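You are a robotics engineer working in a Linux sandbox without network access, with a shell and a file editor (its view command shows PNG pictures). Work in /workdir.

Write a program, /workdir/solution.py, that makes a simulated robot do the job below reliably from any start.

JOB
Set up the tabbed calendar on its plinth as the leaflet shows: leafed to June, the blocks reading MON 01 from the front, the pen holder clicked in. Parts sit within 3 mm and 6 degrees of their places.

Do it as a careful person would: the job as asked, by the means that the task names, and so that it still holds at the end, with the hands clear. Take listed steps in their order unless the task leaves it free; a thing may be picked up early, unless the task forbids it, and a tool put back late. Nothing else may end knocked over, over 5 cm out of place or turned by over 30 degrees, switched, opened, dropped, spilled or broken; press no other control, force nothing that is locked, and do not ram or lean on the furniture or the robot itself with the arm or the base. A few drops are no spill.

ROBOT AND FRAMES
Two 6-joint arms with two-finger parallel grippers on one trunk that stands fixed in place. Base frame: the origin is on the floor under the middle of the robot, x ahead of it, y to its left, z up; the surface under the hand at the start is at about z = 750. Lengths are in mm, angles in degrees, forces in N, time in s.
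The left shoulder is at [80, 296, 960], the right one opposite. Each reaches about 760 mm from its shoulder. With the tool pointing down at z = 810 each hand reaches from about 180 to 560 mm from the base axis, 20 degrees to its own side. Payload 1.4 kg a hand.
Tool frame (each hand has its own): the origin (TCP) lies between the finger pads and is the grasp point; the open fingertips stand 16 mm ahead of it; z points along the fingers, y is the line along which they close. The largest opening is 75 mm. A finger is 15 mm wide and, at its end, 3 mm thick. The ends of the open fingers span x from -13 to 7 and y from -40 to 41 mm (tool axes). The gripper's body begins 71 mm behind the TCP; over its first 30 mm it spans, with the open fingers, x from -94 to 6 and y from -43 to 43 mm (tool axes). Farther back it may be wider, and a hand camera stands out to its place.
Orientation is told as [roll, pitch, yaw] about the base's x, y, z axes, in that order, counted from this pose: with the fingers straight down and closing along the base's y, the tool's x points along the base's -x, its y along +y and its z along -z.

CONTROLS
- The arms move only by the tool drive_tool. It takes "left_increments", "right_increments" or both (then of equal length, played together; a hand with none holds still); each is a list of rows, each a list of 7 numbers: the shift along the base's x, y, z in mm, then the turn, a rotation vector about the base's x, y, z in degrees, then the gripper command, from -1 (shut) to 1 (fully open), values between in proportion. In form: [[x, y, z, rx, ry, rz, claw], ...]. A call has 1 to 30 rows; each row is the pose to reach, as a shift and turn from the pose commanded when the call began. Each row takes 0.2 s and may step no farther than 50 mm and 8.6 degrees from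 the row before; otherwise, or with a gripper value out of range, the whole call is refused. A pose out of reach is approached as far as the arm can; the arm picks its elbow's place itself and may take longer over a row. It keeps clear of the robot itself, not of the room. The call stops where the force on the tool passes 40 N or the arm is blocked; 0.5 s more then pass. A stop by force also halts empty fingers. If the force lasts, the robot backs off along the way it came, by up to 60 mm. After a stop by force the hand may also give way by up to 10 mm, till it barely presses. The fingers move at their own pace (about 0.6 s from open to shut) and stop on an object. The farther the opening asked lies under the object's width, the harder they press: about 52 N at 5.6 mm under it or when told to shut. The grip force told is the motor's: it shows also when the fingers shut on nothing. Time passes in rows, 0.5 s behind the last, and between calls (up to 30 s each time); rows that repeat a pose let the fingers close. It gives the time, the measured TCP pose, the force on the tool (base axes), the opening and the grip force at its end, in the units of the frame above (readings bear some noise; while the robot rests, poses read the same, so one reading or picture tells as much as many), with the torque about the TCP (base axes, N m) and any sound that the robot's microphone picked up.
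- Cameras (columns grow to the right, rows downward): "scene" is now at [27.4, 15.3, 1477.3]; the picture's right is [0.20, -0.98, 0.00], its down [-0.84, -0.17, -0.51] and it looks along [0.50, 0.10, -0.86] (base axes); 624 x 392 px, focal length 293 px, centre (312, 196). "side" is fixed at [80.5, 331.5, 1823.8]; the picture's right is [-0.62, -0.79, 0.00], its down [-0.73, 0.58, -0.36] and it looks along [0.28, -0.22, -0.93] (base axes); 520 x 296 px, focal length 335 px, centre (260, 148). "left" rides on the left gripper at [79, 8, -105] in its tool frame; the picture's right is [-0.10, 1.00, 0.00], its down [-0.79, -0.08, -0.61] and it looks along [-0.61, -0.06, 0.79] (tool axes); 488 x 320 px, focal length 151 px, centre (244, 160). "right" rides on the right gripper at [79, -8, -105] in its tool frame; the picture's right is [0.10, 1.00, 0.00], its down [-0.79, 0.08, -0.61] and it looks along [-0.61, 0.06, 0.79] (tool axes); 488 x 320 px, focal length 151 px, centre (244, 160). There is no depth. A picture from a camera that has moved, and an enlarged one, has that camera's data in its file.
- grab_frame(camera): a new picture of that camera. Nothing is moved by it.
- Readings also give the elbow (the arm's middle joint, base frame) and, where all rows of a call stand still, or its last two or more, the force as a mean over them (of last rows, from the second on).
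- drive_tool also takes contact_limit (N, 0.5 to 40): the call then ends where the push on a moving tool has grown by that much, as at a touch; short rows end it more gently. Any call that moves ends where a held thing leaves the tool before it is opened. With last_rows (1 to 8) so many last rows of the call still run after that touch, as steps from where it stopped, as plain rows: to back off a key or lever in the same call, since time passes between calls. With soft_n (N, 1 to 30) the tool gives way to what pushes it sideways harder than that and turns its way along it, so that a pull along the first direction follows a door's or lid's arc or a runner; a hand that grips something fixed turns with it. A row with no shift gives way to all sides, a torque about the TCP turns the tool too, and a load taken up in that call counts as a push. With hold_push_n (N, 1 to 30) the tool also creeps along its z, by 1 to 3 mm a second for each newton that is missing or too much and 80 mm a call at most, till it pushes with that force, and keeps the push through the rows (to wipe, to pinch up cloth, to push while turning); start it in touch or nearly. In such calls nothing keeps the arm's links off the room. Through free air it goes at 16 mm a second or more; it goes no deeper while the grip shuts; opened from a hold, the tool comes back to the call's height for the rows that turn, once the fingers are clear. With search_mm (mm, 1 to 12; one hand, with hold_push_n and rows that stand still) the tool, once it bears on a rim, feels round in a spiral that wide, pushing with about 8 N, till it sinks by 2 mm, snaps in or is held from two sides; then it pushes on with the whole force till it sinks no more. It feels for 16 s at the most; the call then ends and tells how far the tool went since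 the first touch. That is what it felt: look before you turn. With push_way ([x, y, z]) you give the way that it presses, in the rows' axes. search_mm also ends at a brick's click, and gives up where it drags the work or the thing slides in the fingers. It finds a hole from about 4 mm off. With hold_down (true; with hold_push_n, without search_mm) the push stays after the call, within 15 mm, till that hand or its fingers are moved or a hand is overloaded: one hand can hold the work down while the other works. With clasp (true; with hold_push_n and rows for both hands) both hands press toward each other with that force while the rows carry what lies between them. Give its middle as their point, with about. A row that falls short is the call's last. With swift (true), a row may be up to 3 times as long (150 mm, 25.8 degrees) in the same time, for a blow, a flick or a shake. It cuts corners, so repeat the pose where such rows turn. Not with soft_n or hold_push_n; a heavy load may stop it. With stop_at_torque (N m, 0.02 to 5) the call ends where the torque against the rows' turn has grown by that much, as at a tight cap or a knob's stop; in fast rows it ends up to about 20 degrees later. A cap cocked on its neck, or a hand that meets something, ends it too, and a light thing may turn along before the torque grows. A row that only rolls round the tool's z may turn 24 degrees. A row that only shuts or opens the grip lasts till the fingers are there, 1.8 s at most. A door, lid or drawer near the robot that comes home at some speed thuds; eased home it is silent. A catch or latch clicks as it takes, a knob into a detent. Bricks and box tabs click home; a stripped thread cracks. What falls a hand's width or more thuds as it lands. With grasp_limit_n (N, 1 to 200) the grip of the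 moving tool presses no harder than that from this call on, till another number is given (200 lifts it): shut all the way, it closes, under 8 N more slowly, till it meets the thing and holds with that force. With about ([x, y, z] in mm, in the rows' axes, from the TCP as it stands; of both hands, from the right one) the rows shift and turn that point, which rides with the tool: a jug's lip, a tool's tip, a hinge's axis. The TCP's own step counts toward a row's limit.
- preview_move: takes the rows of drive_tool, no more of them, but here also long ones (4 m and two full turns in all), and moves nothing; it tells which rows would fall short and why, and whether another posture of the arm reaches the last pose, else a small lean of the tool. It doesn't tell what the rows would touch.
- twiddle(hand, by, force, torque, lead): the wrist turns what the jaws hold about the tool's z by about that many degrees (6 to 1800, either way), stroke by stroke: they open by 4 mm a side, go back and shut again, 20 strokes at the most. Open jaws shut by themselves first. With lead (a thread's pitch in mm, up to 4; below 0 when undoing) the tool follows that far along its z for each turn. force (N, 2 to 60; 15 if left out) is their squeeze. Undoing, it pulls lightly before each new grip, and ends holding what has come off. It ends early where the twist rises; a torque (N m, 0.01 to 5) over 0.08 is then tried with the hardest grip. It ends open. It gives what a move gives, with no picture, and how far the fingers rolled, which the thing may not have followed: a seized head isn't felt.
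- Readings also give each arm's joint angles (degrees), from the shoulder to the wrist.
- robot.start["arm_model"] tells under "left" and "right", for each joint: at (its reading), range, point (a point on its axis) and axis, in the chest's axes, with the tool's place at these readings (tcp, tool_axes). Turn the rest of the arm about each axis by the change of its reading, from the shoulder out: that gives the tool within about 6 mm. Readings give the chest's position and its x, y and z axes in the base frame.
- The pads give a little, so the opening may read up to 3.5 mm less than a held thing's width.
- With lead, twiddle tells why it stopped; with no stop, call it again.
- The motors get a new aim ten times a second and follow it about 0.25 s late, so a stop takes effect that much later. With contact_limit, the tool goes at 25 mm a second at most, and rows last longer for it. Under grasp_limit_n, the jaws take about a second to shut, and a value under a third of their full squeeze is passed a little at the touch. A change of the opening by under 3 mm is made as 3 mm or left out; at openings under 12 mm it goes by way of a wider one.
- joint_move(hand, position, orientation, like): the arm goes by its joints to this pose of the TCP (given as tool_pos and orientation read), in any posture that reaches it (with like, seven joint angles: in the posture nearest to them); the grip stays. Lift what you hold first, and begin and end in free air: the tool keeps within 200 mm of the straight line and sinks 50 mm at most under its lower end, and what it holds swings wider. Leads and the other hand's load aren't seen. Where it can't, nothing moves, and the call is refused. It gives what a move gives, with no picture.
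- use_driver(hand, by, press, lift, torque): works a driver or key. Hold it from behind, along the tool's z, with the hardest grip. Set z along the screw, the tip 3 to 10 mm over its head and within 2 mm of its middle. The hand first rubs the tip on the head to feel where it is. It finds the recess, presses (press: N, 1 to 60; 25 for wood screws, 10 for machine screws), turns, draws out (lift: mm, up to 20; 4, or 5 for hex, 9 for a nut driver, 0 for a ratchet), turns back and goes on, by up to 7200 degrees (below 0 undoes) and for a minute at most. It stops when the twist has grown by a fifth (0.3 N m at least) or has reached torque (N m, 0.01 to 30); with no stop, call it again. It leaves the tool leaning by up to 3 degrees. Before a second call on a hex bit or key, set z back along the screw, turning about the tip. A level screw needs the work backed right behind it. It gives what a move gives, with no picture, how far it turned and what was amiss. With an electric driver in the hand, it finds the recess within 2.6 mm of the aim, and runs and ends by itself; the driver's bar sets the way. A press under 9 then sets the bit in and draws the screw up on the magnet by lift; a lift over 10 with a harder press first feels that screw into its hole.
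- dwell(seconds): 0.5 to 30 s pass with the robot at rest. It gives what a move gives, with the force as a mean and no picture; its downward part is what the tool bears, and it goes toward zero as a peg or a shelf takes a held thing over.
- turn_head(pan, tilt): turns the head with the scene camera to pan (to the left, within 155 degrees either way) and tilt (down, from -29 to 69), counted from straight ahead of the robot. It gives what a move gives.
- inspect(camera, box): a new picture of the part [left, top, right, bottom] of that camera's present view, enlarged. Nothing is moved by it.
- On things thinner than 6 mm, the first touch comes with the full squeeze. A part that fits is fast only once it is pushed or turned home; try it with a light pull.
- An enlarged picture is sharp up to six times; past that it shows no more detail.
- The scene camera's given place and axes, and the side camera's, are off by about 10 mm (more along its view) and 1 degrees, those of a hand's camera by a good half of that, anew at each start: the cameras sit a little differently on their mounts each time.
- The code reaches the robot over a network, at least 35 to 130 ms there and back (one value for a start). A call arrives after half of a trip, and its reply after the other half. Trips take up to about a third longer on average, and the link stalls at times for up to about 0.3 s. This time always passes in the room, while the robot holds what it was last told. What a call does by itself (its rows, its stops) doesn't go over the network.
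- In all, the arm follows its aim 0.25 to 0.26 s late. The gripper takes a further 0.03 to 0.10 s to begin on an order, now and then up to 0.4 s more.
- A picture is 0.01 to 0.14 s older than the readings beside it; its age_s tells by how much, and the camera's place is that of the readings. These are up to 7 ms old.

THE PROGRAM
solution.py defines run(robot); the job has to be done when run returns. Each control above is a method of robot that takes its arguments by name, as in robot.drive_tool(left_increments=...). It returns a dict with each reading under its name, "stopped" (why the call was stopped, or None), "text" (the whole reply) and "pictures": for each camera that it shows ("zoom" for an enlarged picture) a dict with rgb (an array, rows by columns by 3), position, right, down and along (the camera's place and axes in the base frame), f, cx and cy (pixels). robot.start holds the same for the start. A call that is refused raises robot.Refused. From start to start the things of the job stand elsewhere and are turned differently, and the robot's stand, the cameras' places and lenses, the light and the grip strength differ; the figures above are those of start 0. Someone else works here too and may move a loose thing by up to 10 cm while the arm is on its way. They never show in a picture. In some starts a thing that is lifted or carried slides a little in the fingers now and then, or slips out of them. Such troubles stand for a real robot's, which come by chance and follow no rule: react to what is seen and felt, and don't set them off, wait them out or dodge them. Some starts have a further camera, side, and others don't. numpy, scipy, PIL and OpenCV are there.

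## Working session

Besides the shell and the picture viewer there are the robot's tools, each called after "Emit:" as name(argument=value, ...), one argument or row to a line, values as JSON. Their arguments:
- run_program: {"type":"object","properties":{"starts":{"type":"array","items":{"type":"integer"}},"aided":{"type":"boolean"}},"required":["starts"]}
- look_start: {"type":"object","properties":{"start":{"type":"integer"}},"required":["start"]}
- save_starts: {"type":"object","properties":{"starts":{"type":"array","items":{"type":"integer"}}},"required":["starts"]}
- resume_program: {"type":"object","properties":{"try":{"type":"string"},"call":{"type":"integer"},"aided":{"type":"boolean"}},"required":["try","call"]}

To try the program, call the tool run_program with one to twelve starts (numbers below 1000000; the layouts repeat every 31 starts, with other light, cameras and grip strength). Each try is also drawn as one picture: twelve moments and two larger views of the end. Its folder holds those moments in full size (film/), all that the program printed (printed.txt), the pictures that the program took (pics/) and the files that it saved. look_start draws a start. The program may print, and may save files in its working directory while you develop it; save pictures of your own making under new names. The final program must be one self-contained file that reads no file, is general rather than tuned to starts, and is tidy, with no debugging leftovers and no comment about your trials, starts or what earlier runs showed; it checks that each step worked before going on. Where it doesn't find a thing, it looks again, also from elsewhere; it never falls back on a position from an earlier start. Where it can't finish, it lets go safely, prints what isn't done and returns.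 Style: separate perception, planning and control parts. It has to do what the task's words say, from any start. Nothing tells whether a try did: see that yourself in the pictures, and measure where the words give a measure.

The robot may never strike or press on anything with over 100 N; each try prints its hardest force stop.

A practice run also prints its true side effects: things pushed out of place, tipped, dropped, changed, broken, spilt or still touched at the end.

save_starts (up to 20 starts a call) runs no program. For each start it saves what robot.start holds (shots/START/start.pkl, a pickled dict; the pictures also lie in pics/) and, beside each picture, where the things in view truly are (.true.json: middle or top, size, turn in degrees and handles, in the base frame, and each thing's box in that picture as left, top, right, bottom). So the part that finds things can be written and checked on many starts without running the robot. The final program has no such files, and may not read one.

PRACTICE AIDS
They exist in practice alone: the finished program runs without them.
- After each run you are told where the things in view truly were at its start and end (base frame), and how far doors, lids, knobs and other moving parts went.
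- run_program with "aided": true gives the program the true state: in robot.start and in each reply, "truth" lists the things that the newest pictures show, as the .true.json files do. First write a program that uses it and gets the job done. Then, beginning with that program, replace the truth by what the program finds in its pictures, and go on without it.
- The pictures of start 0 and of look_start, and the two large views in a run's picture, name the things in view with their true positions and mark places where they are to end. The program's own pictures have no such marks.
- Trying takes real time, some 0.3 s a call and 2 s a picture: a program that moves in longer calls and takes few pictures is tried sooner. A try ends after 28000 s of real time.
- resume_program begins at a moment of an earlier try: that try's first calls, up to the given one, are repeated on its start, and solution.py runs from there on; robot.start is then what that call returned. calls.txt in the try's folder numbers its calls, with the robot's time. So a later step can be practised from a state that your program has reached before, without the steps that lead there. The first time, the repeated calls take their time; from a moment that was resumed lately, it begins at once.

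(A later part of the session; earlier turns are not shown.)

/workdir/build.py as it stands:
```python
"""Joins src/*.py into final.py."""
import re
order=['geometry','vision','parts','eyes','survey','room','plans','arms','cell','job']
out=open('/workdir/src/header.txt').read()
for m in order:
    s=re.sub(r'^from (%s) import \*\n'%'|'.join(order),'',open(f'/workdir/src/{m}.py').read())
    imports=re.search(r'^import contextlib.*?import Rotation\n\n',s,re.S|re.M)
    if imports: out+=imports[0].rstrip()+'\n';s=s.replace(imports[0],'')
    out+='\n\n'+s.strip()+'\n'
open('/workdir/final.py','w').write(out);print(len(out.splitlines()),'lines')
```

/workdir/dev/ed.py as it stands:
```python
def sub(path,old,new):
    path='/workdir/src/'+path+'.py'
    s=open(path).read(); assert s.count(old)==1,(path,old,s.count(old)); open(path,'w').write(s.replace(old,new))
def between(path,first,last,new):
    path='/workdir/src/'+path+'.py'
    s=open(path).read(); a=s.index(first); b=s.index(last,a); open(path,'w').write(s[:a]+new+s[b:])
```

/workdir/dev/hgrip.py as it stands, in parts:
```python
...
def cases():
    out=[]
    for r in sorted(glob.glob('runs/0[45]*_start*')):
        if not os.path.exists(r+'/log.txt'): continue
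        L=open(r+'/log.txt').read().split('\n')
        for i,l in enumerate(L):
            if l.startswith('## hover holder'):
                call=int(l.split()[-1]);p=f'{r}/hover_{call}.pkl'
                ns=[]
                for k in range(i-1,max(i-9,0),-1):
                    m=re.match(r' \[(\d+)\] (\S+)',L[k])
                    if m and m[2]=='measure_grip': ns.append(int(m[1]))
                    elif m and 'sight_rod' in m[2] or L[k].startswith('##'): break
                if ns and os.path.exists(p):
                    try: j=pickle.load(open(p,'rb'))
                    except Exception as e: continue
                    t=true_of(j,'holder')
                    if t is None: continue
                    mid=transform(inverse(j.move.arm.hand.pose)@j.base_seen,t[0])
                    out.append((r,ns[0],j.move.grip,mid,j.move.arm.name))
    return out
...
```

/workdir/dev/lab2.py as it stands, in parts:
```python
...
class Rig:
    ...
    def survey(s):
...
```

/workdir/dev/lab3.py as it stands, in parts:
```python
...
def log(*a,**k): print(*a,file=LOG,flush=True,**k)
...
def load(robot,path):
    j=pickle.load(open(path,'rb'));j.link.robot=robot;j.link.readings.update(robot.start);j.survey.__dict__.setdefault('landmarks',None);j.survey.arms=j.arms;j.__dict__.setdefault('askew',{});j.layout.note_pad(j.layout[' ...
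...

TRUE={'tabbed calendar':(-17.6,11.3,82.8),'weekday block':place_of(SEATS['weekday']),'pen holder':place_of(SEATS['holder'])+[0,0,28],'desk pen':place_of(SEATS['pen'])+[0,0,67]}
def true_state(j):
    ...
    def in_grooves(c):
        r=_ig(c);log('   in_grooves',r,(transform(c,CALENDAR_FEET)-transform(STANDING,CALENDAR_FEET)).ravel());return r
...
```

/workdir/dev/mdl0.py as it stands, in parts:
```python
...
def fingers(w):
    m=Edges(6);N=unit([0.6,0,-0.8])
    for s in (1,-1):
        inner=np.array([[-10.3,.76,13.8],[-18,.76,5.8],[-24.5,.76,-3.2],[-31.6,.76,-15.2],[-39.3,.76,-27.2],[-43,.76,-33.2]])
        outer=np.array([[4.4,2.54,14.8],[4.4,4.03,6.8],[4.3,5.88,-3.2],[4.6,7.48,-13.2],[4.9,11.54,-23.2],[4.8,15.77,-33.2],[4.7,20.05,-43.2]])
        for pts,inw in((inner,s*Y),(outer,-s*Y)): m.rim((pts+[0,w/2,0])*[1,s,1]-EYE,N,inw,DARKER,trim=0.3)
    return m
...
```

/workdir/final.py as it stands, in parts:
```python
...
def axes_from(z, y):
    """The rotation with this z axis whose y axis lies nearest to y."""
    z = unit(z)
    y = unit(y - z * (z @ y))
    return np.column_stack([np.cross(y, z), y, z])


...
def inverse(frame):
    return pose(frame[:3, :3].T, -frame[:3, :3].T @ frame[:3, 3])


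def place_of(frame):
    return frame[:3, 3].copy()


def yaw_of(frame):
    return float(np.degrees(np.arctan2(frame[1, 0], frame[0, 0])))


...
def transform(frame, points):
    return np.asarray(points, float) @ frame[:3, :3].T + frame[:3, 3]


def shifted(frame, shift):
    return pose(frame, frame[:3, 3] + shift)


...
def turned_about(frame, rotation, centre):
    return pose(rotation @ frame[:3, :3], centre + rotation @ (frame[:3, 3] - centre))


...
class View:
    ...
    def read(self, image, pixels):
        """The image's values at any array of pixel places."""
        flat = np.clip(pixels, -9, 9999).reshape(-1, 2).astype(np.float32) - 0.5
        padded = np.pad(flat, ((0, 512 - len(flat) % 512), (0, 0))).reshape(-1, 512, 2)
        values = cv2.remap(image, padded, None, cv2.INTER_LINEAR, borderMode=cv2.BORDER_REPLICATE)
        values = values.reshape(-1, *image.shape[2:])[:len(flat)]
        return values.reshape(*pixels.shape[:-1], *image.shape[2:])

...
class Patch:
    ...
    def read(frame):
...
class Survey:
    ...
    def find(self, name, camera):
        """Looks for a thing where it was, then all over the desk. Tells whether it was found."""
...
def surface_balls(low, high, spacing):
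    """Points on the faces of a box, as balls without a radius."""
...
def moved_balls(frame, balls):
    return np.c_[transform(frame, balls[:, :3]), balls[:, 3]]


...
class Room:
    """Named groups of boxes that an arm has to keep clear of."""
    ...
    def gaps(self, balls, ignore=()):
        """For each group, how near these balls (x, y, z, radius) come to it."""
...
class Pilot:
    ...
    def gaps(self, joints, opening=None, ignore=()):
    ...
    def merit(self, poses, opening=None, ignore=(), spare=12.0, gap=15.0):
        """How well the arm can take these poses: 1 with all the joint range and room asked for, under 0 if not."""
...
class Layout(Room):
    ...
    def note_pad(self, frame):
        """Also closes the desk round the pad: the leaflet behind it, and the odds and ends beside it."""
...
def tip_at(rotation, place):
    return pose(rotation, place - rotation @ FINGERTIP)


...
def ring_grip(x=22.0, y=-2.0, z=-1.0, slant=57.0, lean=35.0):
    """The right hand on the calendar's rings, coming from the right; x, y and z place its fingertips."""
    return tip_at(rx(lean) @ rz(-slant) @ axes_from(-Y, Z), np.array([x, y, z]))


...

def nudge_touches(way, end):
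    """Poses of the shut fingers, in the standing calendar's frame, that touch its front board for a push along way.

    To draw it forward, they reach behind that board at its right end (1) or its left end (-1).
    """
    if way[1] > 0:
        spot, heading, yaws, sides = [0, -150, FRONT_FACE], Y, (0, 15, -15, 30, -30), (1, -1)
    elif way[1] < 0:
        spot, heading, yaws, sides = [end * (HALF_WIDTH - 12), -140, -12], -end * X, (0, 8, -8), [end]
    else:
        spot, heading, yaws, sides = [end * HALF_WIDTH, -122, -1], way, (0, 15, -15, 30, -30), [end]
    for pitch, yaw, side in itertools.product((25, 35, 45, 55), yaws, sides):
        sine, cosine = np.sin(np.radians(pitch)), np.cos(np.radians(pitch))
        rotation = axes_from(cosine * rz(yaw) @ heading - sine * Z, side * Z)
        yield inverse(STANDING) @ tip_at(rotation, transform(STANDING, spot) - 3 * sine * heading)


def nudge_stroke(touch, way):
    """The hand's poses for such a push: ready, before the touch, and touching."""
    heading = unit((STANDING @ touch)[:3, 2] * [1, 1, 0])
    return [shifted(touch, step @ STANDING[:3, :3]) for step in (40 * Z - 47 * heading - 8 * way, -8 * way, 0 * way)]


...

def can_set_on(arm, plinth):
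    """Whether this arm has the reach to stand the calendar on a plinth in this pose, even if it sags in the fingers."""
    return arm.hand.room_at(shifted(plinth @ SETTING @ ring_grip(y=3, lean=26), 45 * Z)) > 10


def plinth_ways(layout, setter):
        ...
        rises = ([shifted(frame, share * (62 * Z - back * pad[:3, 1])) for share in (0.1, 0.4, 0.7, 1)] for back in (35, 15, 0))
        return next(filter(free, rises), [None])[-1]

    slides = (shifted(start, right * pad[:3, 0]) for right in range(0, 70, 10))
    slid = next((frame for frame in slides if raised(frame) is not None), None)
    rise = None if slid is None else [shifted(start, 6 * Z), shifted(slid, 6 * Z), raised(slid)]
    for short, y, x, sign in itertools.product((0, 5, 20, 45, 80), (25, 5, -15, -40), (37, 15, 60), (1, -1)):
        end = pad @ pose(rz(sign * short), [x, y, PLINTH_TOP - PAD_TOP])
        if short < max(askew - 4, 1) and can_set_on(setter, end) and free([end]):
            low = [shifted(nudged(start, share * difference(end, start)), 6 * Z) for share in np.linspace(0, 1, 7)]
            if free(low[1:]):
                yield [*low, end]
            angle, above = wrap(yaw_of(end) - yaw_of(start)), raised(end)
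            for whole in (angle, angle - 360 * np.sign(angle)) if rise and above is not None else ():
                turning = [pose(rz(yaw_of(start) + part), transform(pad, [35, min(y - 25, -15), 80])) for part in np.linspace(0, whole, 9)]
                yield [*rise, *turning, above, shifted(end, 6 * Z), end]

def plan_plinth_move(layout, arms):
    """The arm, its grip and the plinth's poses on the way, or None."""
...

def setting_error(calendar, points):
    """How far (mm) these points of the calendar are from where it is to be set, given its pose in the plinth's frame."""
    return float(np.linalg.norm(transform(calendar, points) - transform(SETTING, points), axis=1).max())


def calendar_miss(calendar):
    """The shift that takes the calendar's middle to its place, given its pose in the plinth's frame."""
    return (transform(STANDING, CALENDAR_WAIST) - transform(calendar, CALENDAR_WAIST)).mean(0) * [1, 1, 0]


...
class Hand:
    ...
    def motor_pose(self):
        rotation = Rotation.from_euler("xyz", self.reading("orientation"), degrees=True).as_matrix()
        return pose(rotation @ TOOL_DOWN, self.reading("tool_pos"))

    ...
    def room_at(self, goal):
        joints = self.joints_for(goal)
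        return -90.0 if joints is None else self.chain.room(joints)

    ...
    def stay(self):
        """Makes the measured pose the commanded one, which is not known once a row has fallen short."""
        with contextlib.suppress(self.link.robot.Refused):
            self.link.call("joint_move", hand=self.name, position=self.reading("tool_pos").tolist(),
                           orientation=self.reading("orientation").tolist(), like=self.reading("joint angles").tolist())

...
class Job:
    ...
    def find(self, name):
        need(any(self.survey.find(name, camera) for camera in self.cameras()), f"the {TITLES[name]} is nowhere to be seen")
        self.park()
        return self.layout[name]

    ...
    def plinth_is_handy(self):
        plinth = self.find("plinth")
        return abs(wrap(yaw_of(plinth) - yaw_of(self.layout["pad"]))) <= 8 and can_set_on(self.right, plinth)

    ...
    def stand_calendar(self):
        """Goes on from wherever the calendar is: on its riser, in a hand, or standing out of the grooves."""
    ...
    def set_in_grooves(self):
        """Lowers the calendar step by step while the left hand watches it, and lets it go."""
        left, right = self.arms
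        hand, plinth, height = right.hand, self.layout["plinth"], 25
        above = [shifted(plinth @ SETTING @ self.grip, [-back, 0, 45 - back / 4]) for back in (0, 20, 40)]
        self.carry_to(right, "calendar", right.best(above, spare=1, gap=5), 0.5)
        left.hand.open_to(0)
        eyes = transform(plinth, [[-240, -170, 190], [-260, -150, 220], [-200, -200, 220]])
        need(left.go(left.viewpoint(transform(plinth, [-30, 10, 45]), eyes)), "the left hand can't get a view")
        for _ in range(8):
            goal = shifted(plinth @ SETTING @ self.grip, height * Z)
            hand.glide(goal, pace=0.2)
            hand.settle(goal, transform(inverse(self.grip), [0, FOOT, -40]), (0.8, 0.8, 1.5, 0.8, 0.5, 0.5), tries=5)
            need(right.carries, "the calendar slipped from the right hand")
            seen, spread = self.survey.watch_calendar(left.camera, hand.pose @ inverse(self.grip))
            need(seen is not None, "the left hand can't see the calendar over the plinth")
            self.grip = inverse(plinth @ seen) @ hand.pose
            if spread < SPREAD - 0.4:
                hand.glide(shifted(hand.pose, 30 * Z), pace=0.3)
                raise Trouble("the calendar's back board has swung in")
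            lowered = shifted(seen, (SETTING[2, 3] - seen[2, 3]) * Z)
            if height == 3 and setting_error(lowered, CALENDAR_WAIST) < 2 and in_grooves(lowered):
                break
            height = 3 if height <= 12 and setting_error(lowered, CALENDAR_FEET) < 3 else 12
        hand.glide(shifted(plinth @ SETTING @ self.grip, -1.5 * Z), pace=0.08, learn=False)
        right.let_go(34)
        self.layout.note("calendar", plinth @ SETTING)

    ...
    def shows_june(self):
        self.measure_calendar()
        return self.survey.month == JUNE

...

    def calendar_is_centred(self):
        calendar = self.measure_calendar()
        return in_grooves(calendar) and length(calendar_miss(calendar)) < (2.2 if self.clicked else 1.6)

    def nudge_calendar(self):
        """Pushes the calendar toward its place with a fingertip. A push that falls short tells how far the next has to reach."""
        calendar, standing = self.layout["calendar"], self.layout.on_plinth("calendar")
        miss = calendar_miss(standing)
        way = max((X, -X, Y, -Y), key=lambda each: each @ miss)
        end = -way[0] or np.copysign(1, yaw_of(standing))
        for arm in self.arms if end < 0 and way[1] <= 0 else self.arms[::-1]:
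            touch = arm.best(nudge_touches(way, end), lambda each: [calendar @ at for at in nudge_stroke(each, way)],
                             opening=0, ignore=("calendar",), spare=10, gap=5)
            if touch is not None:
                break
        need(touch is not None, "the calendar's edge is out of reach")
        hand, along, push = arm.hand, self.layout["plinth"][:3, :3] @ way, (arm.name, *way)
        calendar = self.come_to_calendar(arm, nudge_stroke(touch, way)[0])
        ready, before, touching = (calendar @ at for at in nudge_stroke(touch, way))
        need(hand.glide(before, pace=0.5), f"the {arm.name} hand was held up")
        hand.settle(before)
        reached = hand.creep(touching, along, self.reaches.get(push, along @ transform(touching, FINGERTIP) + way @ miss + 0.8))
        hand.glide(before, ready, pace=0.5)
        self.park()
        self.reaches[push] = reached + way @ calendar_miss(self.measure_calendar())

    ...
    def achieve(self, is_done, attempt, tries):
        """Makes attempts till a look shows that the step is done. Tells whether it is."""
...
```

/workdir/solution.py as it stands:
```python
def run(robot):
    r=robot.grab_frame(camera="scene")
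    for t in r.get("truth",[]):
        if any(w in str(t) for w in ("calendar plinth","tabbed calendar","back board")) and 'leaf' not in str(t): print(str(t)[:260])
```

```bash
cd /workdir && cat > /tmp/a.py <<'EOF'
from lab3 import *
import json,glob,re
R=Room()
R.put('front',np.eye(4),([-109,FOOT,-4],[109,0,0]));R.put('ftabs',np.eye(4),([-133,-96,0],[133,-10,3]))
R.put('back',BACK_BOARD,([-109,FOOT+8,-3],[109,0,0]));R.put('ear',BACK_BOARD,([-128.5,FOOT+8,-3],[128.5,EAR_TOP+8,0]));R.put('btabs',BACK_BOARD,([-133,-131,-6],[133,-88,-3]),([0,-131,-6],[133,-67,-3]))
fb=np.concatenate([surface_balls([low,-th,zz],[5,th,zz],3) for zz,low,th in FINGER_SECTIONS])
def touch(end,pitch,yaw,y,depth=10):
    spot,heading=[end*(HALF_WIDTH-depth),y,-12],-end*X
    s,c=np.sin(np.radians(pitch)),np.cos(np.radians(pitch))
    return inverse(STANDING)@tip_at(axes_from(c*rz(-end*yaw)@heading-s*Z,end*Z),transform(STANDING,spot)-3*s*heading)
js={}
for d in sorted(glob.glob('/workdir/runs/1[01]*_start*'))[::-1]:
    s=int(d.split('start')[1])%31
    if s in js or not os.path.exists(d+'/log.txt'): continue
    m=re.search(r'## calendar_is_centred .* call (\d+)',open(d+'/log.txt').read())
    if m and os.path.exists(f'{d}/state_{m[1]}.pkl'):
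        try: js[s]=pickle.load(open(f'{d}/state_{m[1]}.pkl','rb'));js[s].layout.note_pad(js[s].layout['pad'])
        except Exception as e: pass
print(len(js))
for y in (-140,-148,-154):
  anyok={s:[] for s in js}
  for pitch in (20,25,30,35,40):
    for yaw in (0,8):
        ok=[[s for s,j in js.items() if arm(j).merit([j.layout['calendar']@a for a in nudge_stroke(touch(end,pitch,yaw,y),-Y)],opening=0,ignore=('calendar',),spare=10,gap=5)>0.3] for end,arm in ((-1,lambda j:j.left),(1,lambda j:j.right))]
        g=R.gaps(moved_balls(nudge_stroke(touch(-1,pitch,yaw,y),-Y)[1],fb))
        print(y,pitch,yaw,[len(o) for o in ok],[round(float(v)) for v in g.values()])
EOF
./py /tmp/a.py
```

```text
30
-140 20 0 [17, 1] [6, 16, 22, 20, 9]
-140 20 8 [26, 2] [5, 15, 27, 26, 15]
-140 25 0 [17, 1] [6, 11, 21, 21, 7]
-140 25 8 [29, 3] [5, 10, 26, 26, 13]
-140 30 0 [23, 3] [6, 6, 19, 23, 4]
-140 30 8 [29, 3] [5, 6, 24, 27, 10]
-140 35 0 [23, 23] [6, 2, 18, 24, 1]
-140 35 8 [29, 26] [4, 2, 22, 28, 7]
-140 40 0 [24, 26] [5, 1, 16, 25, -1]
-140 40 8 [29, 28] [3, 0, 20, 29, 3]
-148 20 0 [17, 1] [6, 22, 25, 19, 10]
-148 20 8 [25, 1] [5, 22, 30, 27, 18]
-148 25 0 [18, 1] [6, 17, 23, 20, 7]
-148 25 8 [28, 3] [5, 16, 28, 27, 15]
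-148 30 0 [23, 3] [6, 12, 22, 20, 4]
-148 30 8 [29, 3] [5, 11, 27, 27, 12]
-148 35 0 [23, 16] [6, 8, 20, 21, 1]
-148 35 8 [29, 3] [4, 6, 25, 27, 8]
-148 40 0 [24, 27] [5, 3, 17, 22, 0]
-148 40 8 [30, 28] [3, 2, 23, 28, 5]
-154 20 0 [17, 1] [6, 26, 27, 19, 12]
-154 20 8 [25, 1] [5, 25, 32, 26, 20]
-154 25 0 [19, 1] [6, 20, 25, 20, 9]
-154 25 8 [28, 2] [5, 20, 30, 26, 17]
-154 30 0 [22, 2] [6, 14, 24, 20, 6]
-154 30 8 [28, 3] [5, 14, 29, 26, 13]
-154 35 0 [24, 3] [6, 9, 21, 20, 3]
-154 35 8 [29, 3] [4, 8, 27, 27, 10]
-154 40 0 [25, 25] [5, 3, 18, 21, 3]
-154 40 8 [30, 4] [3, 3, 24, 27, 7]
```

```bash
cd /workdir && cat > /tmp/e.py <<'EOF'
from ed import *
between('plans','def nudge_touches','def nudge_stroke','''def nudge_touches(way, end):
    """Poses of the shut fingers, in the standing calendar's frame, that touch its front board for a push along way.

    To draw it forward, they reach behind that board at its right end (1) or its left end (-1): low and flat,
    so that they stay under the tabs and do not tip it.
    """
    if way[1] > 0:
        spot, heading, yaws, sides = [0, -150, FRONT_FACE], Y, (0, 15, -15, 30, -30), (1, -1)
    elif way[1] < 0:
        spot, heading, yaws, sides = [end * (HALF_WIDTH - 10), -149, -12], -end * X, (-8 * end, 0, -15 * end), [end]
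    else:
        spot, heading, yaws, sides = [end * HALF_WIDTH, -122, -1], way, (0, 15, -15, 30, -30), [end]
    for pitch, yaw, side in itertools.product((25, 30, 35) if way[1] < 0 else (25, 35, 45, 55), yaws, sides):
        sine, cosine = np.sin(np.radians(pitch)), np.cos(np.radians(pitch))
        rotation = axes_from(cosine * rz(yaw) @ heading - sine * Z, side * Z)
        yield inverse(STANDING) @ tip_at(rotation, transform(STANDING, spot) - 3 * sine * heading)


''')
sub('plans','''def can_set_on(arm, plinth):
    """Whether this arm has the reach to stand the calendar on a plinth in this pose, even if it sags in the fingers."""
    return arm.hand.room_at(shifted(plinth @ SETTING @ ring_grip(y=3, lean=26), 45 * Z)) > 10
''','''def setting_room(arm, plinth):
    """The joint range left to an arm that stands the calendar on a plinth in this pose, if it sags in the fingers."""
    return arm.hand.room_at(shifted(plinth @ SETTING @ ring_grip(y=3, lean=26), 45 * Z))
''')
sub('plans','can_set_on(setter, end) and','setting_room(setter, end) > 12 and')
sub('job','can_set_on(self.right, plinth)','setting_room(self.right, plinth) > 7')
sub('job','''        miss = calendar_miss(standing)
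        way = max(''','''        miss = calendar_miss(standing)
        if not in_grooves(shifted(standing, miss * X)):
            return self.stand_calendar()
        way = max(''')
sub('job','''        """Pushes the calendar toward its place with a fingertip. A push that falls short tells how far the next has to reach."""
''','''        """Pushes the calendar toward its place with a fingertip, or stands it anew if it has left the grooves.

        A push that falls short tells how far the next has to reach.
        """
''')
EOF
./py /tmp/e.py; grep -n can_set_on src/*.py dev/*.py; cat > /tmp/a.py <<'EOF'
from lab3 import *
import json,glob,re,plans
from multiprocessing import Pool
def one(d):
    m=re.search(r'## plinth_is_handy (\w+) +call (\d+)',open(d+'/log.txt').read())
    if not m or not os.path.exists(f'{d}/state_{m[2]}.pkl'): return
    j=pickle.load(open(f'{d}/state_{m[2]}.pkl','rb'));j.layout.note_pad(j.layout['pad'])
    p=j.layout['plinth'];r=setting_room(j.right,p)
    if m[1]=='True': return f'{d[-12:]} handy {r:.0f}' if r<16 else None
    out=f'{d[-12:]} room {r:.0f} yaw {yaw_of(p):.0f}'
    old=plans.setting_room
    for add in (2,0):
        plans.setting_room=lambda a,b:old(a,b)+add
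        plan=plan_plinth_move(j.layout,j.arms)
        out+=' | '+('None' if plan is None else f"{plan[0].name} {len(plan[2])} {place_of(inverse(j.layout['pad'])@plan[2][-1])[:2]} {yaw_of(plan[2][-1]):.0f} r{old(j.right,plan[2][-1]):.0f}")
    plans.setting_room=old
    return out
ds=[d for d in sorted(glob.glob('/workdir/runs/1[01]*_start*')+glob.glob('/workdir/runs/09*_start*')) if os.path.exists(d+'/log.txt')]
with Pool(4) as P: print(*[o for o in P.map(one,ds) if o],sep='\n')
EOF
./py /tmp/a.py; sed -n '/^def resume/,/^def /p;/^def pick/,+6p' dev/lab3.py | cut -c1-200
```

```text
092_start105 room -90 yaw 79 | right 15 [37. 25.] -71 r33 | right 15 [37. 25.] -71 r33
092_start107 handy -90
092_start108 room 54 yaw -108 | right 8 [37. 25.] -90 r39 | right 8 [37. 25.] -90 r39
093_start107 room -90 yaw -91 | left 8 [60. 25.] -91 r14 | left 8 [60. 25.] -91 r14
102_start107 room -12 yaw -91 | left 8 [60. 25.] -91 r14 | left 8 [60. 25.] -91 r14
102_start118 room -90 yaw 92 | right 15 [37. 25.] -85 r29 | right 15 [37. 25.] -85 r29
108_start122 room -90 yaw -92 | left 8 [60. 25.] -90 r14 | left 8 [60. 25.] -90 r14
108_start126 room -90 yaw 98 | right 15 [37. 25.] -89 r37 | right 15 [37. 25.] -89 r37
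110_start136 room -90 yaw 80 | right 15 [37. 25.] -70 r33 | right 15 [37. 25.] -70 r33
110_start138 room -90 yaw -90 | left 8 [60.  5.] -90 r18 | left 8 [60.  5.] -90 r18
110_start139 room 54 yaw -108 | right 8 [37. 25.] -90 r39 | right 8 [37. 25.] -90 r39
113_start634 room -90 yaw -90 | left 8 [60. 25.] -90 r13 | left 8 [60. 25.] -90 r13
def resume(robot,path):
    j=load(robot,path);undone=j.do();j.withdraw();print(undone);return j
def true_of(j,name):
def pick(robot,paths):
    s='_'+os.getcwd().split('_')[-1]+'/';own=[p for p in paths if s in p] or paths
    return min(own,key=lambda p:abs(pickle.load(open(p,'rb')).link.readings['clock']-robot.start['clock']))
if '/runs/' in os.getcwd():
    _ig=_job.in_grooves
    def in_grooves(c):
        r=_ig(c);log('   in_grooves',r,(transform(c,CALENDAR_FEET)-transform(STANDING,CALENDAR_FEET)).ravel());return r
```

```bash
cd /workdir && ./rs 113_start634 240 && cat >> solution.py <<'EOF'
def run(robot):
    j=load(robot,'/workdir/runs/113_start634/state_240.pkl')
    for a in j.arms: a.hand.aim=a.hand.motor_pose();a.hand.stay()
    j.find('plinth')
    print(j.achieve(j.shows_june,j.turn_leaf,6),j.achieve(j.calendar_is_centred,j.nudge_calendar,7),j.shows_june())
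EOF
```

```text
(no output)
```

Emit:
resume_program(
  try="112_start634",
  call=455,
  aided=true,
)

```text
start 634: the program crashed; ended at 665 s after 92 calls; force stops 0; side effects: set calendar is still touched; set calendar june is still touched; set calendar july is still touched; set calendar august is still touched; set calendar september is still touched; set calendar october is still touched; picture: runs/116_start634/film.png
truly, at the start (base frame, mm): calendar plinth middle [512.0, 116.0, 764.0], turned -90.0 degrees; date cube middle [352.0, 155.0, 770.0], turned 13.0 degrees; tabbed calendar middle [482.0, 454.0, 794.0], turned -90.0 degrees; weekday block middle [412.0, -156.0, 770.0], turned -82.0 degrees; date cube middle [362.0, -175.0, 770.0], turned 99.0 degrees; desk pen middle [581.0, -177.0, 827.0], turned -90.0 degrees; pen holder middle [582.0, -119.0, 807.0], turned -90.0 degrees; desk pad middle [484.0, 154.0, 752.0], turned -90.0 degrees; pen middle [450.0, -555.0, 755.0], turned 5.0 degrees; pen middle [490.0, -510.0, 755.0], turned -10.0 degrees; back board middle [471.0, 454.0, 792.0], turned to -0.0 degrees (shut 0.0, open 28.0); tabbed january leaf middle [491.0, 452.0, 798.0], turned to -0.0 degrees (shut 0.0, open 329.0); tabbed march leaf middle [491.0, 452.0, 798.0], turned to -0.0 degrees (shut 0.0, open 329.0); tabbed may leaf middle [492.0, 452.0, 797.0], turned to -0.0 degrees (shut 0.0, open 329.0); tabbed july leaf middle [492.0, 452.0, 797.0], turned to -0.0 degrees (shut 0.0, open 329.0); tabbed september leaf middle [492.0, 452.0, 796.0], turned to -0.0 degrees (shut 0.0, open 329.0)
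truly, at the end (base frame, mm): calendar plinth middle [503.0, 124.0, 764.0], turned -91.0 degrees; date cube middle [353.0, 155.0, 770.0], turned 13.0 degrees; tabbed calendar middle [403.0, -305.0, 938.0], turned -122.0 degrees; weekday block middle [412.0, -156.0, 770.0], turned -82.0 degrees; date cube middle [362.0, -175.0, 770.0], turned 99.0 degrees; desk pen middle [581.0, -177.0, 827.0], turned -90.0 degrees; pen holder middle [582.0, -119.0, 807.0], turned -90.0 degrees; tabbed november leaf middle [402.0, -307.0, 949.0], turned to -0.0 degrees (shut 0.0, open 329.0); tabbed september leaf middle [402.0, -306.0, 948.0], turned to -0.0 degrees (shut 0.0, open 329.0); tabbed july leaf middle [401.0, -306.0, 948.0], turned to -0.0 degrees (shut 0.0, open 329.0); tabbed may leaf middle [427.0, -322.0, 948.0], turned to 335.5 degrees (shut 0.0, open 329.0); tabbed march leaf middle [426.0, -322.0, 948.0], turned to 335.5 degrees (shut 0.0, open 329.0); tabbed january leaf middle [426.0, -321.0, 947.0], turned to 335.5 degrees (shut 0.0, open 329.0); tabbed december leaf middle [404.0, -303.0, 949.0], turned to -0.0 degrees (shut 0.0, open 329.0); tabbed october leaf middle [404.0, -303.0, 948.0], turned to -0.0 degrees (shut 0.0, open 329.0); tabbed august leaf middle [404.0, -303.0, 948.0], turned to -0.0 degrees (shut 0.0, open 329.0)
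truly, parts that move: back board turns from 0 (shut) to 28 (open) degrees: -0 at the start, -0 to 28 on the way, 20.9 at the end; tabbed january leaf turns from 0 (shut) to 329 (open) degrees: -0 at the start, -0 to 341.8 on the way, 335.5 at the end; tabbed march leaf turns from 0 (shut) to 329 (open) degrees: -0 at the start, -0 to 341.8 on the way, 335.5 at the end; tabbed may leaf turns from 0 (shut) to 329 (open) degrees: -0 at the start, -0 to 341.8 on the way, 335.5 at the end; tabbed july leaf turns from 0 (shut) to 329 (open) degrees: -0 at the start, -0 to -0 on the way, -0 at the end; tabbed september leaf turns from 0 (shut) to 329 (open) degrees: -0 at the start, -0 to -0 on the way, -0 at the end; tabbed june leaf turns from 0 (shut) to 329 (open) degrees: -0 at the start, -0 to -0 on the way, -0 at the end; tabbed august leaf turns from 0 (shut) to 329 (open) degrees: -0 at the start, -0 to -0 on the way, -0 at the end
Trouble: the calendar's back board has swung in.
Trouble: the calendar is not to be seen on its plinth.
Trouble: the calendar is not to be seen on its plinth.
Trouble: the calendar is not to be seen on its plinth.
Trouble: the calendar is not to be seen on its plinth.
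Trouble: the calendar is not to be seen on its plinth.
Trouble: the calendar is not to be seen on its plinth.
Trouble: the calendar is not to be seen on its plinth.
Traceback (most recent call last):
  File "solution.py", line 8, in run
    print(j.achieve(j.shows_june,j.turn_leaf,6),j.achieve(j.calendar_is_centred,j.nudge_calendar,7),j.shows_june())
                                                                                                    ~~~~~~~~~~~~^^
  File "/workdir/src/job.py", line 225, in shows_june
    self.measure_calendar()
    ~~~~~~~~~~~~~~~~~~~~~^^
  File "/workdir/src/job.py", line 101, in measure_calendar
    need(self.survey.inspect_calendar(), "the calendar is not to be seen on its plinth")
    ~~~~^^^^^^^^^^^^^^^^^^^^^^^^^^^^^^^^^^^^^^^^^^^^^^^^^^^^^^^^^^^^^^^^^^^^^^^^^^^^^^^^
  File "/workdir/src/cell.py", line 13, in need
    raise Trouble(what)
cell.Trouble: the calendar is not to be seen on its plinth
```

```bash
cd /workdir && grep '^## ' runs/116*/log.txt | cut -c1-170
```

```text
## shows_june True [ 5.5 -7.3  0. ] m5 call 4 t 580.8 cale[ 5.5 -7.5  1.2] 0/84
## calendar_is_centred False [ 5.5 -7.3  0. ] m5 call 5 t 580.8 cale[ 5.5 -7.5  1.2] 0/84
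## watch [ 0.9 -1.4 23.3] 75.9 spread 25.0 cale[ 1.4 -1.6 23.2] 0/77 []
## TROUBLE nudge_calendar the calendar's back board has swung in call 31 t 622.7 [0.0, 11.3]
## TROUBLE calendar_is_centred the calendar is not to be seen on its plinth call 44 t 637.9 [0.0, 11.3]
## TROUBLE calendar_is_centred the calendar is not to be seen on its plinth call 51 t 641.8 [0.0, 11.3]
## TROUBLE calendar_is_centred the calendar is not to be seen on its plinth call 58 t 645.9 [0.0, 11.3]
## TROUBLE calendar_is_centred the calendar is not to be seen on its plinth call 65 t 649.8 [0.0, 11.3]
## TROUBLE calendar_is_centred the calendar is not to be seen on its plinth call 72 t 653.8 [0.0, 11.3]
## TROUBLE calendar_is_centred the calendar is not to be seen on its plinth call 79 t 657.9 [0.0, 11.3]
## TROUBLE calendar_is_centred the calendar is not to be seen on its plinth call 86 t 661.9 [0.0, 11.3]
```

```bash
cd /workdir && cat > /tmp/e.py <<'EOF'
from ed import *
sub('plans','''def setting_error(calendar, points):''','''def lowering_pose(month):
    """The calendar's pose as its back foot lands. It leans back, lest the turned leaves weigh the back board shut."""
    return turned_about(SETTING, rx(-0.9 * month), transform(SETTING, CALENDAR_FEET[2]))


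def setting_error(calendar, points):''')
sub('job','''        hand, plinth, height = right.hand, self.layout["plinth"], 25
        above = [shifted(plinth @ SETTING @ self.grip,''','''        hand, plinth, landing, height = right.hand, self.layout["plinth"], lowering_pose(self.survey.month), 25
        above = [shifted(plinth @ landing @ self.grip,''')
sub('job','goal = shifted(plinth @ SETTING @ self.grip, height * Z)','goal = shifted(plinth @ landing @ self.grip, height * Z)')
sub('job','lowered = shifted(seen, (SETTING[2, 3] - seen[2, 3]) * Z)','lowered = shifted(seen, (landing[2, 3] - seen[2, 3]) * Z) @ inverse(landing) @ SETTING')
sub('job','''    def calendar_is_centred(self):
''','''    def calendar_is_centred(self):
        if self.right.carries:
            return False
''')
sub('job','if not in_grooves(shifted(standing, miss * X)):','if self.right.carries or not in_grooves(shifted(standing, miss * X)):')
EOF
./py /tmp/e.py; sed -i 's/,j.shows_june())/,j.achieve(j.shows_june,j.turn_leaf,0))/' solution.py
```

```text
(no output)
```

Emit:
resume_program(
  try="112_start634",
  call=455,
  aided=true,
)

```text
start 634: the program ran to its end; ended at 801 s after 189 calls; force stops 0; side effects: none; picture: runs/117_start634/film.png
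truly, at the start (base frame, mm): calendar plinth middle [512.0, 116.0, 764.0], turned -90.0 degrees; date cube middle [352.0, 155.0, 770.0], turned 13.0 degrees; tabbed calendar middle [482.0, 454.0, 794.0], turned -90.0 degrees; weekday block middle [412.0, -156.0, 770.0], turned -82.0 degrees; date cube middle [362.0, -175.0, 770.0], turned 99.0 degrees; desk pen middle [581.0, -177.0, 827.0], turned -90.0 degrees; pen holder middle [582.0, -119.0, 807.0], turned -90.0 degrees; desk pad middle [484.0, 154.0, 752.0], turned -90.0 degrees; pen middle [450.0, -555.0, 755.0], turned 5.0 degrees; pen middle [490.0, -510.0, 755.0], turned -10.0 degrees; back board middle [471.0, 454.0, 792.0], turned to -0.0 degrees (shut 0.0, open 28.0); tabbed january leaf middle [491.0, 452.0, 798.0], turned to -0.0 degrees (shut 0.0, open 329.0); tabbed march leaf middle [491.0, 452.0, 798.0], turned to -0.0 degrees (shut 0.0, open 329.0); tabbed may leaf middle [492.0, 452.0, 797.0], turned to -0.0 degrees (shut 0.0, open 329.0); tabbed july leaf middle [492.0, 452.0, 797.0], turned to -0.0 degrees (shut 0.0, open 329.0); tabbed september leaf middle [492.0, 452.0, 796.0], turned to -0.0 degrees (shut 0.0, open 329.0)
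truly, at the end (base frame, mm): calendar plinth middle [502.0, 124.0, 764.0], turned -90.0 degrees; date cube middle [353.0, 155.0, 770.0], turned 13.0 degrees; tabbed calendar middle [514.0, 144.0, 855.0], turned -91.0 degrees; weekday block middle [412.0, -156.0, 770.0], turned -82.0 degrees; date cube middle [362.0, -175.0, 770.0], turned 99.0 degrees; desk pen middle [581.0, -177.0, 827.0], turned -90.0 degrees; pen holder middle [582.0, -119.0, 807.0], turned -90.0 degrees; pen middle [450.0, -555.0, 755.0], turned 5.0 degrees; memo block middle [511.0, 453.0, 773.0], turned -91.0 degrees; pen middle [490.0, -510.0, 755.0], turned -10.0 degrees; highlighter middle [470.0, -605.0, 759.0], turned -4.0 degrees; pad of post slips middle [420.0, -750.0, 754.0], turned -86.0 degrees
truly, parts that move: back board turns from 0 (shut) to 28 (open) degrees: -0 at the start, -0 to 28 on the way, 28 at the end; tabbed january leaf turns from 0 (shut) to 329 (open) degrees: -0 at the start, -0 to 341.4 on the way, 329.2 at the end; tabbed march leaf turns from 0 (shut) to 329 (open) degrees: -0 at the start, -0 to 341.4 on the way, 329.2 at the end; tabbed may leaf turns from 0 (shut) to 329 (open) degrees: -0 at the start, -0 to 341.4 on the way, 329.8 at the end; tabbed july leaf turns from 0 (shut) to 329 (open) degrees: -0 at the start, -0 to -0 on the way, -0 at the end; tabbed september leaf turns from 0 (shut) to 329 (open) degrees: -0 at the start, -0 to -0 on the way, -0 at the end; tabbed november leaf turns from 0 (shut) to 329 (open) degrees: -0 at the start, -0 to -0 on the way, -0 at the end; tabbed june leaf turns from 0 (shut) to 329 (open) degrees: -0 at the start, -0 to -0 on the way, -0 at the end
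True False True
```

```bash
cd /workdir && grep '^## ' runs/117*/log.txt | cut -c1-170
```

```text
## shows_june True [ 5.5 -7.3  0. ] m5 call 6 t 580.8 cale[ 5.5 -7.5  1.2] 0/84
## calendar_is_centred False [ 5.5 -7.3  0. ] m5 call 7 t 580.8 cale[ 5.5 -7.5  1.2] 0/84
## watch [  3.6 -13.6  40.1] 71.4 spread 28.5  []
## watch [ 1.5 12.3 18.7] 71.8 spread 28.25 cale[ 2.2 12.4 18.2] 0/73 []
## watch [ 4.   8.9 15.6] 70.6 spread 28.0 cale[ 4.2  9.5 15.2] 0/72 []
## watch [6.1 4.9 9.9] 71.6 spread 28.25 cale[7.3 5.5 9.2] 0/72 []
## watch [ 1.7  9.  17.3] 71.9 spread 27.75 cale[ 2.2  9.4 17.2] 0/73 []
## watch [2.4 5.4 9.5] 71.3 spread 28.5 cale[3.3 6.5 8.2] 0/72 []
## watch [1.7 8.1 8.4] 72.2 spread 27.75 cale[2.2 9.4 7.2] 0/73 []
## nudge_calendar None  call 65 t 652.4 
## calendar_is_centred False [ 3.8  1.3 -0. ] m5 call 69 t 661.3 cale[ 4.4  1.5 -0.8] 0/76
## nudge_calendar None  call 85 t 683.0 
## calendar_is_centred False [ 1.   2.2 -0. ] m5 call 86 t 683.0 cale[ 1.4  2.4 -0.8] 0/77
## nudge_calendar None  call 106 t 705.2 
## calendar_is_centred False [ 1.8 -1.  -0. ] m5 call 107 t 705.2 cale[ 2.6 -1.3 -0.8] 0/76
## nudge_calendar None  call 126 t 730.0 
## calendar_is_centred False [-3.1  1.2 -0. ] m5 call 127 t 730.0 cale[-2.4  1.7 -0.8] 0/76
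## nudge_calendar None  call 141 t 747.3 
## calendar_is_centred False [-2.1  1.8 -0. ] m5 call 142 t 747.3 cale[-1.4  2.7 -0.8] 0/76
## nudge_calendar None  call 161 t 768.7 
## calendar_is_centred False [ 0.4  3.1 -0. ] m5 call 162 t 768.7 cale[ 0.6  3.7 -0.8] 0/76
## nudge_calendar None  call 187 t 800.2 
## calendar_is_centred False [-2.4  0.3 -0. ] m5 call 188 t 800.2 cale[-2.4  0.7 -0.8] -1/76
## shows_june True [-2.4  0.3 -0. ] m5 call 189 t 800.2 cale[-2.4  0.7 -0.8] -1/76
```

```bash
cd /workdir && ls && ls src && wc -l src/* && cat build.py && cat rs && cat sd
```

```text
backup
build.py
dbg
dev
final.py
mont.py
pics
py
rc
rd
rs
runs
sd
shots
show
sm
solution.py
src
start0
tr
__pycache__
arms.py
cell.py
eyes.py
geometry.py
header.txt
job.py
parts.py
plans.py
room.py
survey.py
vision.py
      0 src/__pycache__
    313 src/arms.py
    109 src/cell.py
    108 src/eyes.py
    129 src/geometry.py
      6 src/header.txt
    540 src/job.py
    323 src/parts.py
    469 src/plans.py
    192 src/room.py
    301 src/survey.py
    457 src/vision.py
   2947 totalwc: src/__pycache__: Is a directory
```

```bash
cd /workdir && grep -n "def \|^class " src/job.py
```

```text
12:class Job:
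13:    def __init__(self, robot):
23:    def park(self):
27:    def carry_to(self, arm, name, goal, pace):
32:    def cameras(self):
44:    def find(self, name):
49:    def get_ready(self):
60:    def is_ready(self):
65:    def plinth_is_handy(self):
69:    def move_plinth(self):
97:    def measure_calendar(self):
104:    def calendar_stands(self):
110:    def stand_calendar(self):
126:    def lift_calendar(self):
152:    def take_by_rings(self, calendar, looks):
168:    def hand_over(self):
181:    def swing_open(self):
194:    def set_in_grooves(self):
224:    def shows_june(self):
228:    def turn_leaf(self):
242:    def come_to_calendar(self, arm, ready):
250:    def calendar_is_centred(self):
256:    def nudge_calendar(self):
285:    def is_seated(self, name):
292:    def seat(self, name):
313:    def grasp(self, move):
338:    def lift(self, move):
347:    def measure_grip(self, move, proof=0.45):
356:    def bring(self, move, near):
376:    def set_down(self, move):
381:    def put_in_holder(self, move):
400:    def feel_for_seat(self, move, base):
413:    def lift_off(self, move, height):
419:    def put_in_pocket(self, move):
430:    def touch_plinth(self, move, near):
443:    def plug_in(self, move):
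463:    def holder_is_upright(self):
466:    def bed_holder(self):
484:    def leave(self, move):
494:    def achieve(self, is_done, attempt, tries):
509:    def do(self):
528:    def withdraw(self):
536:def run(robot):
```

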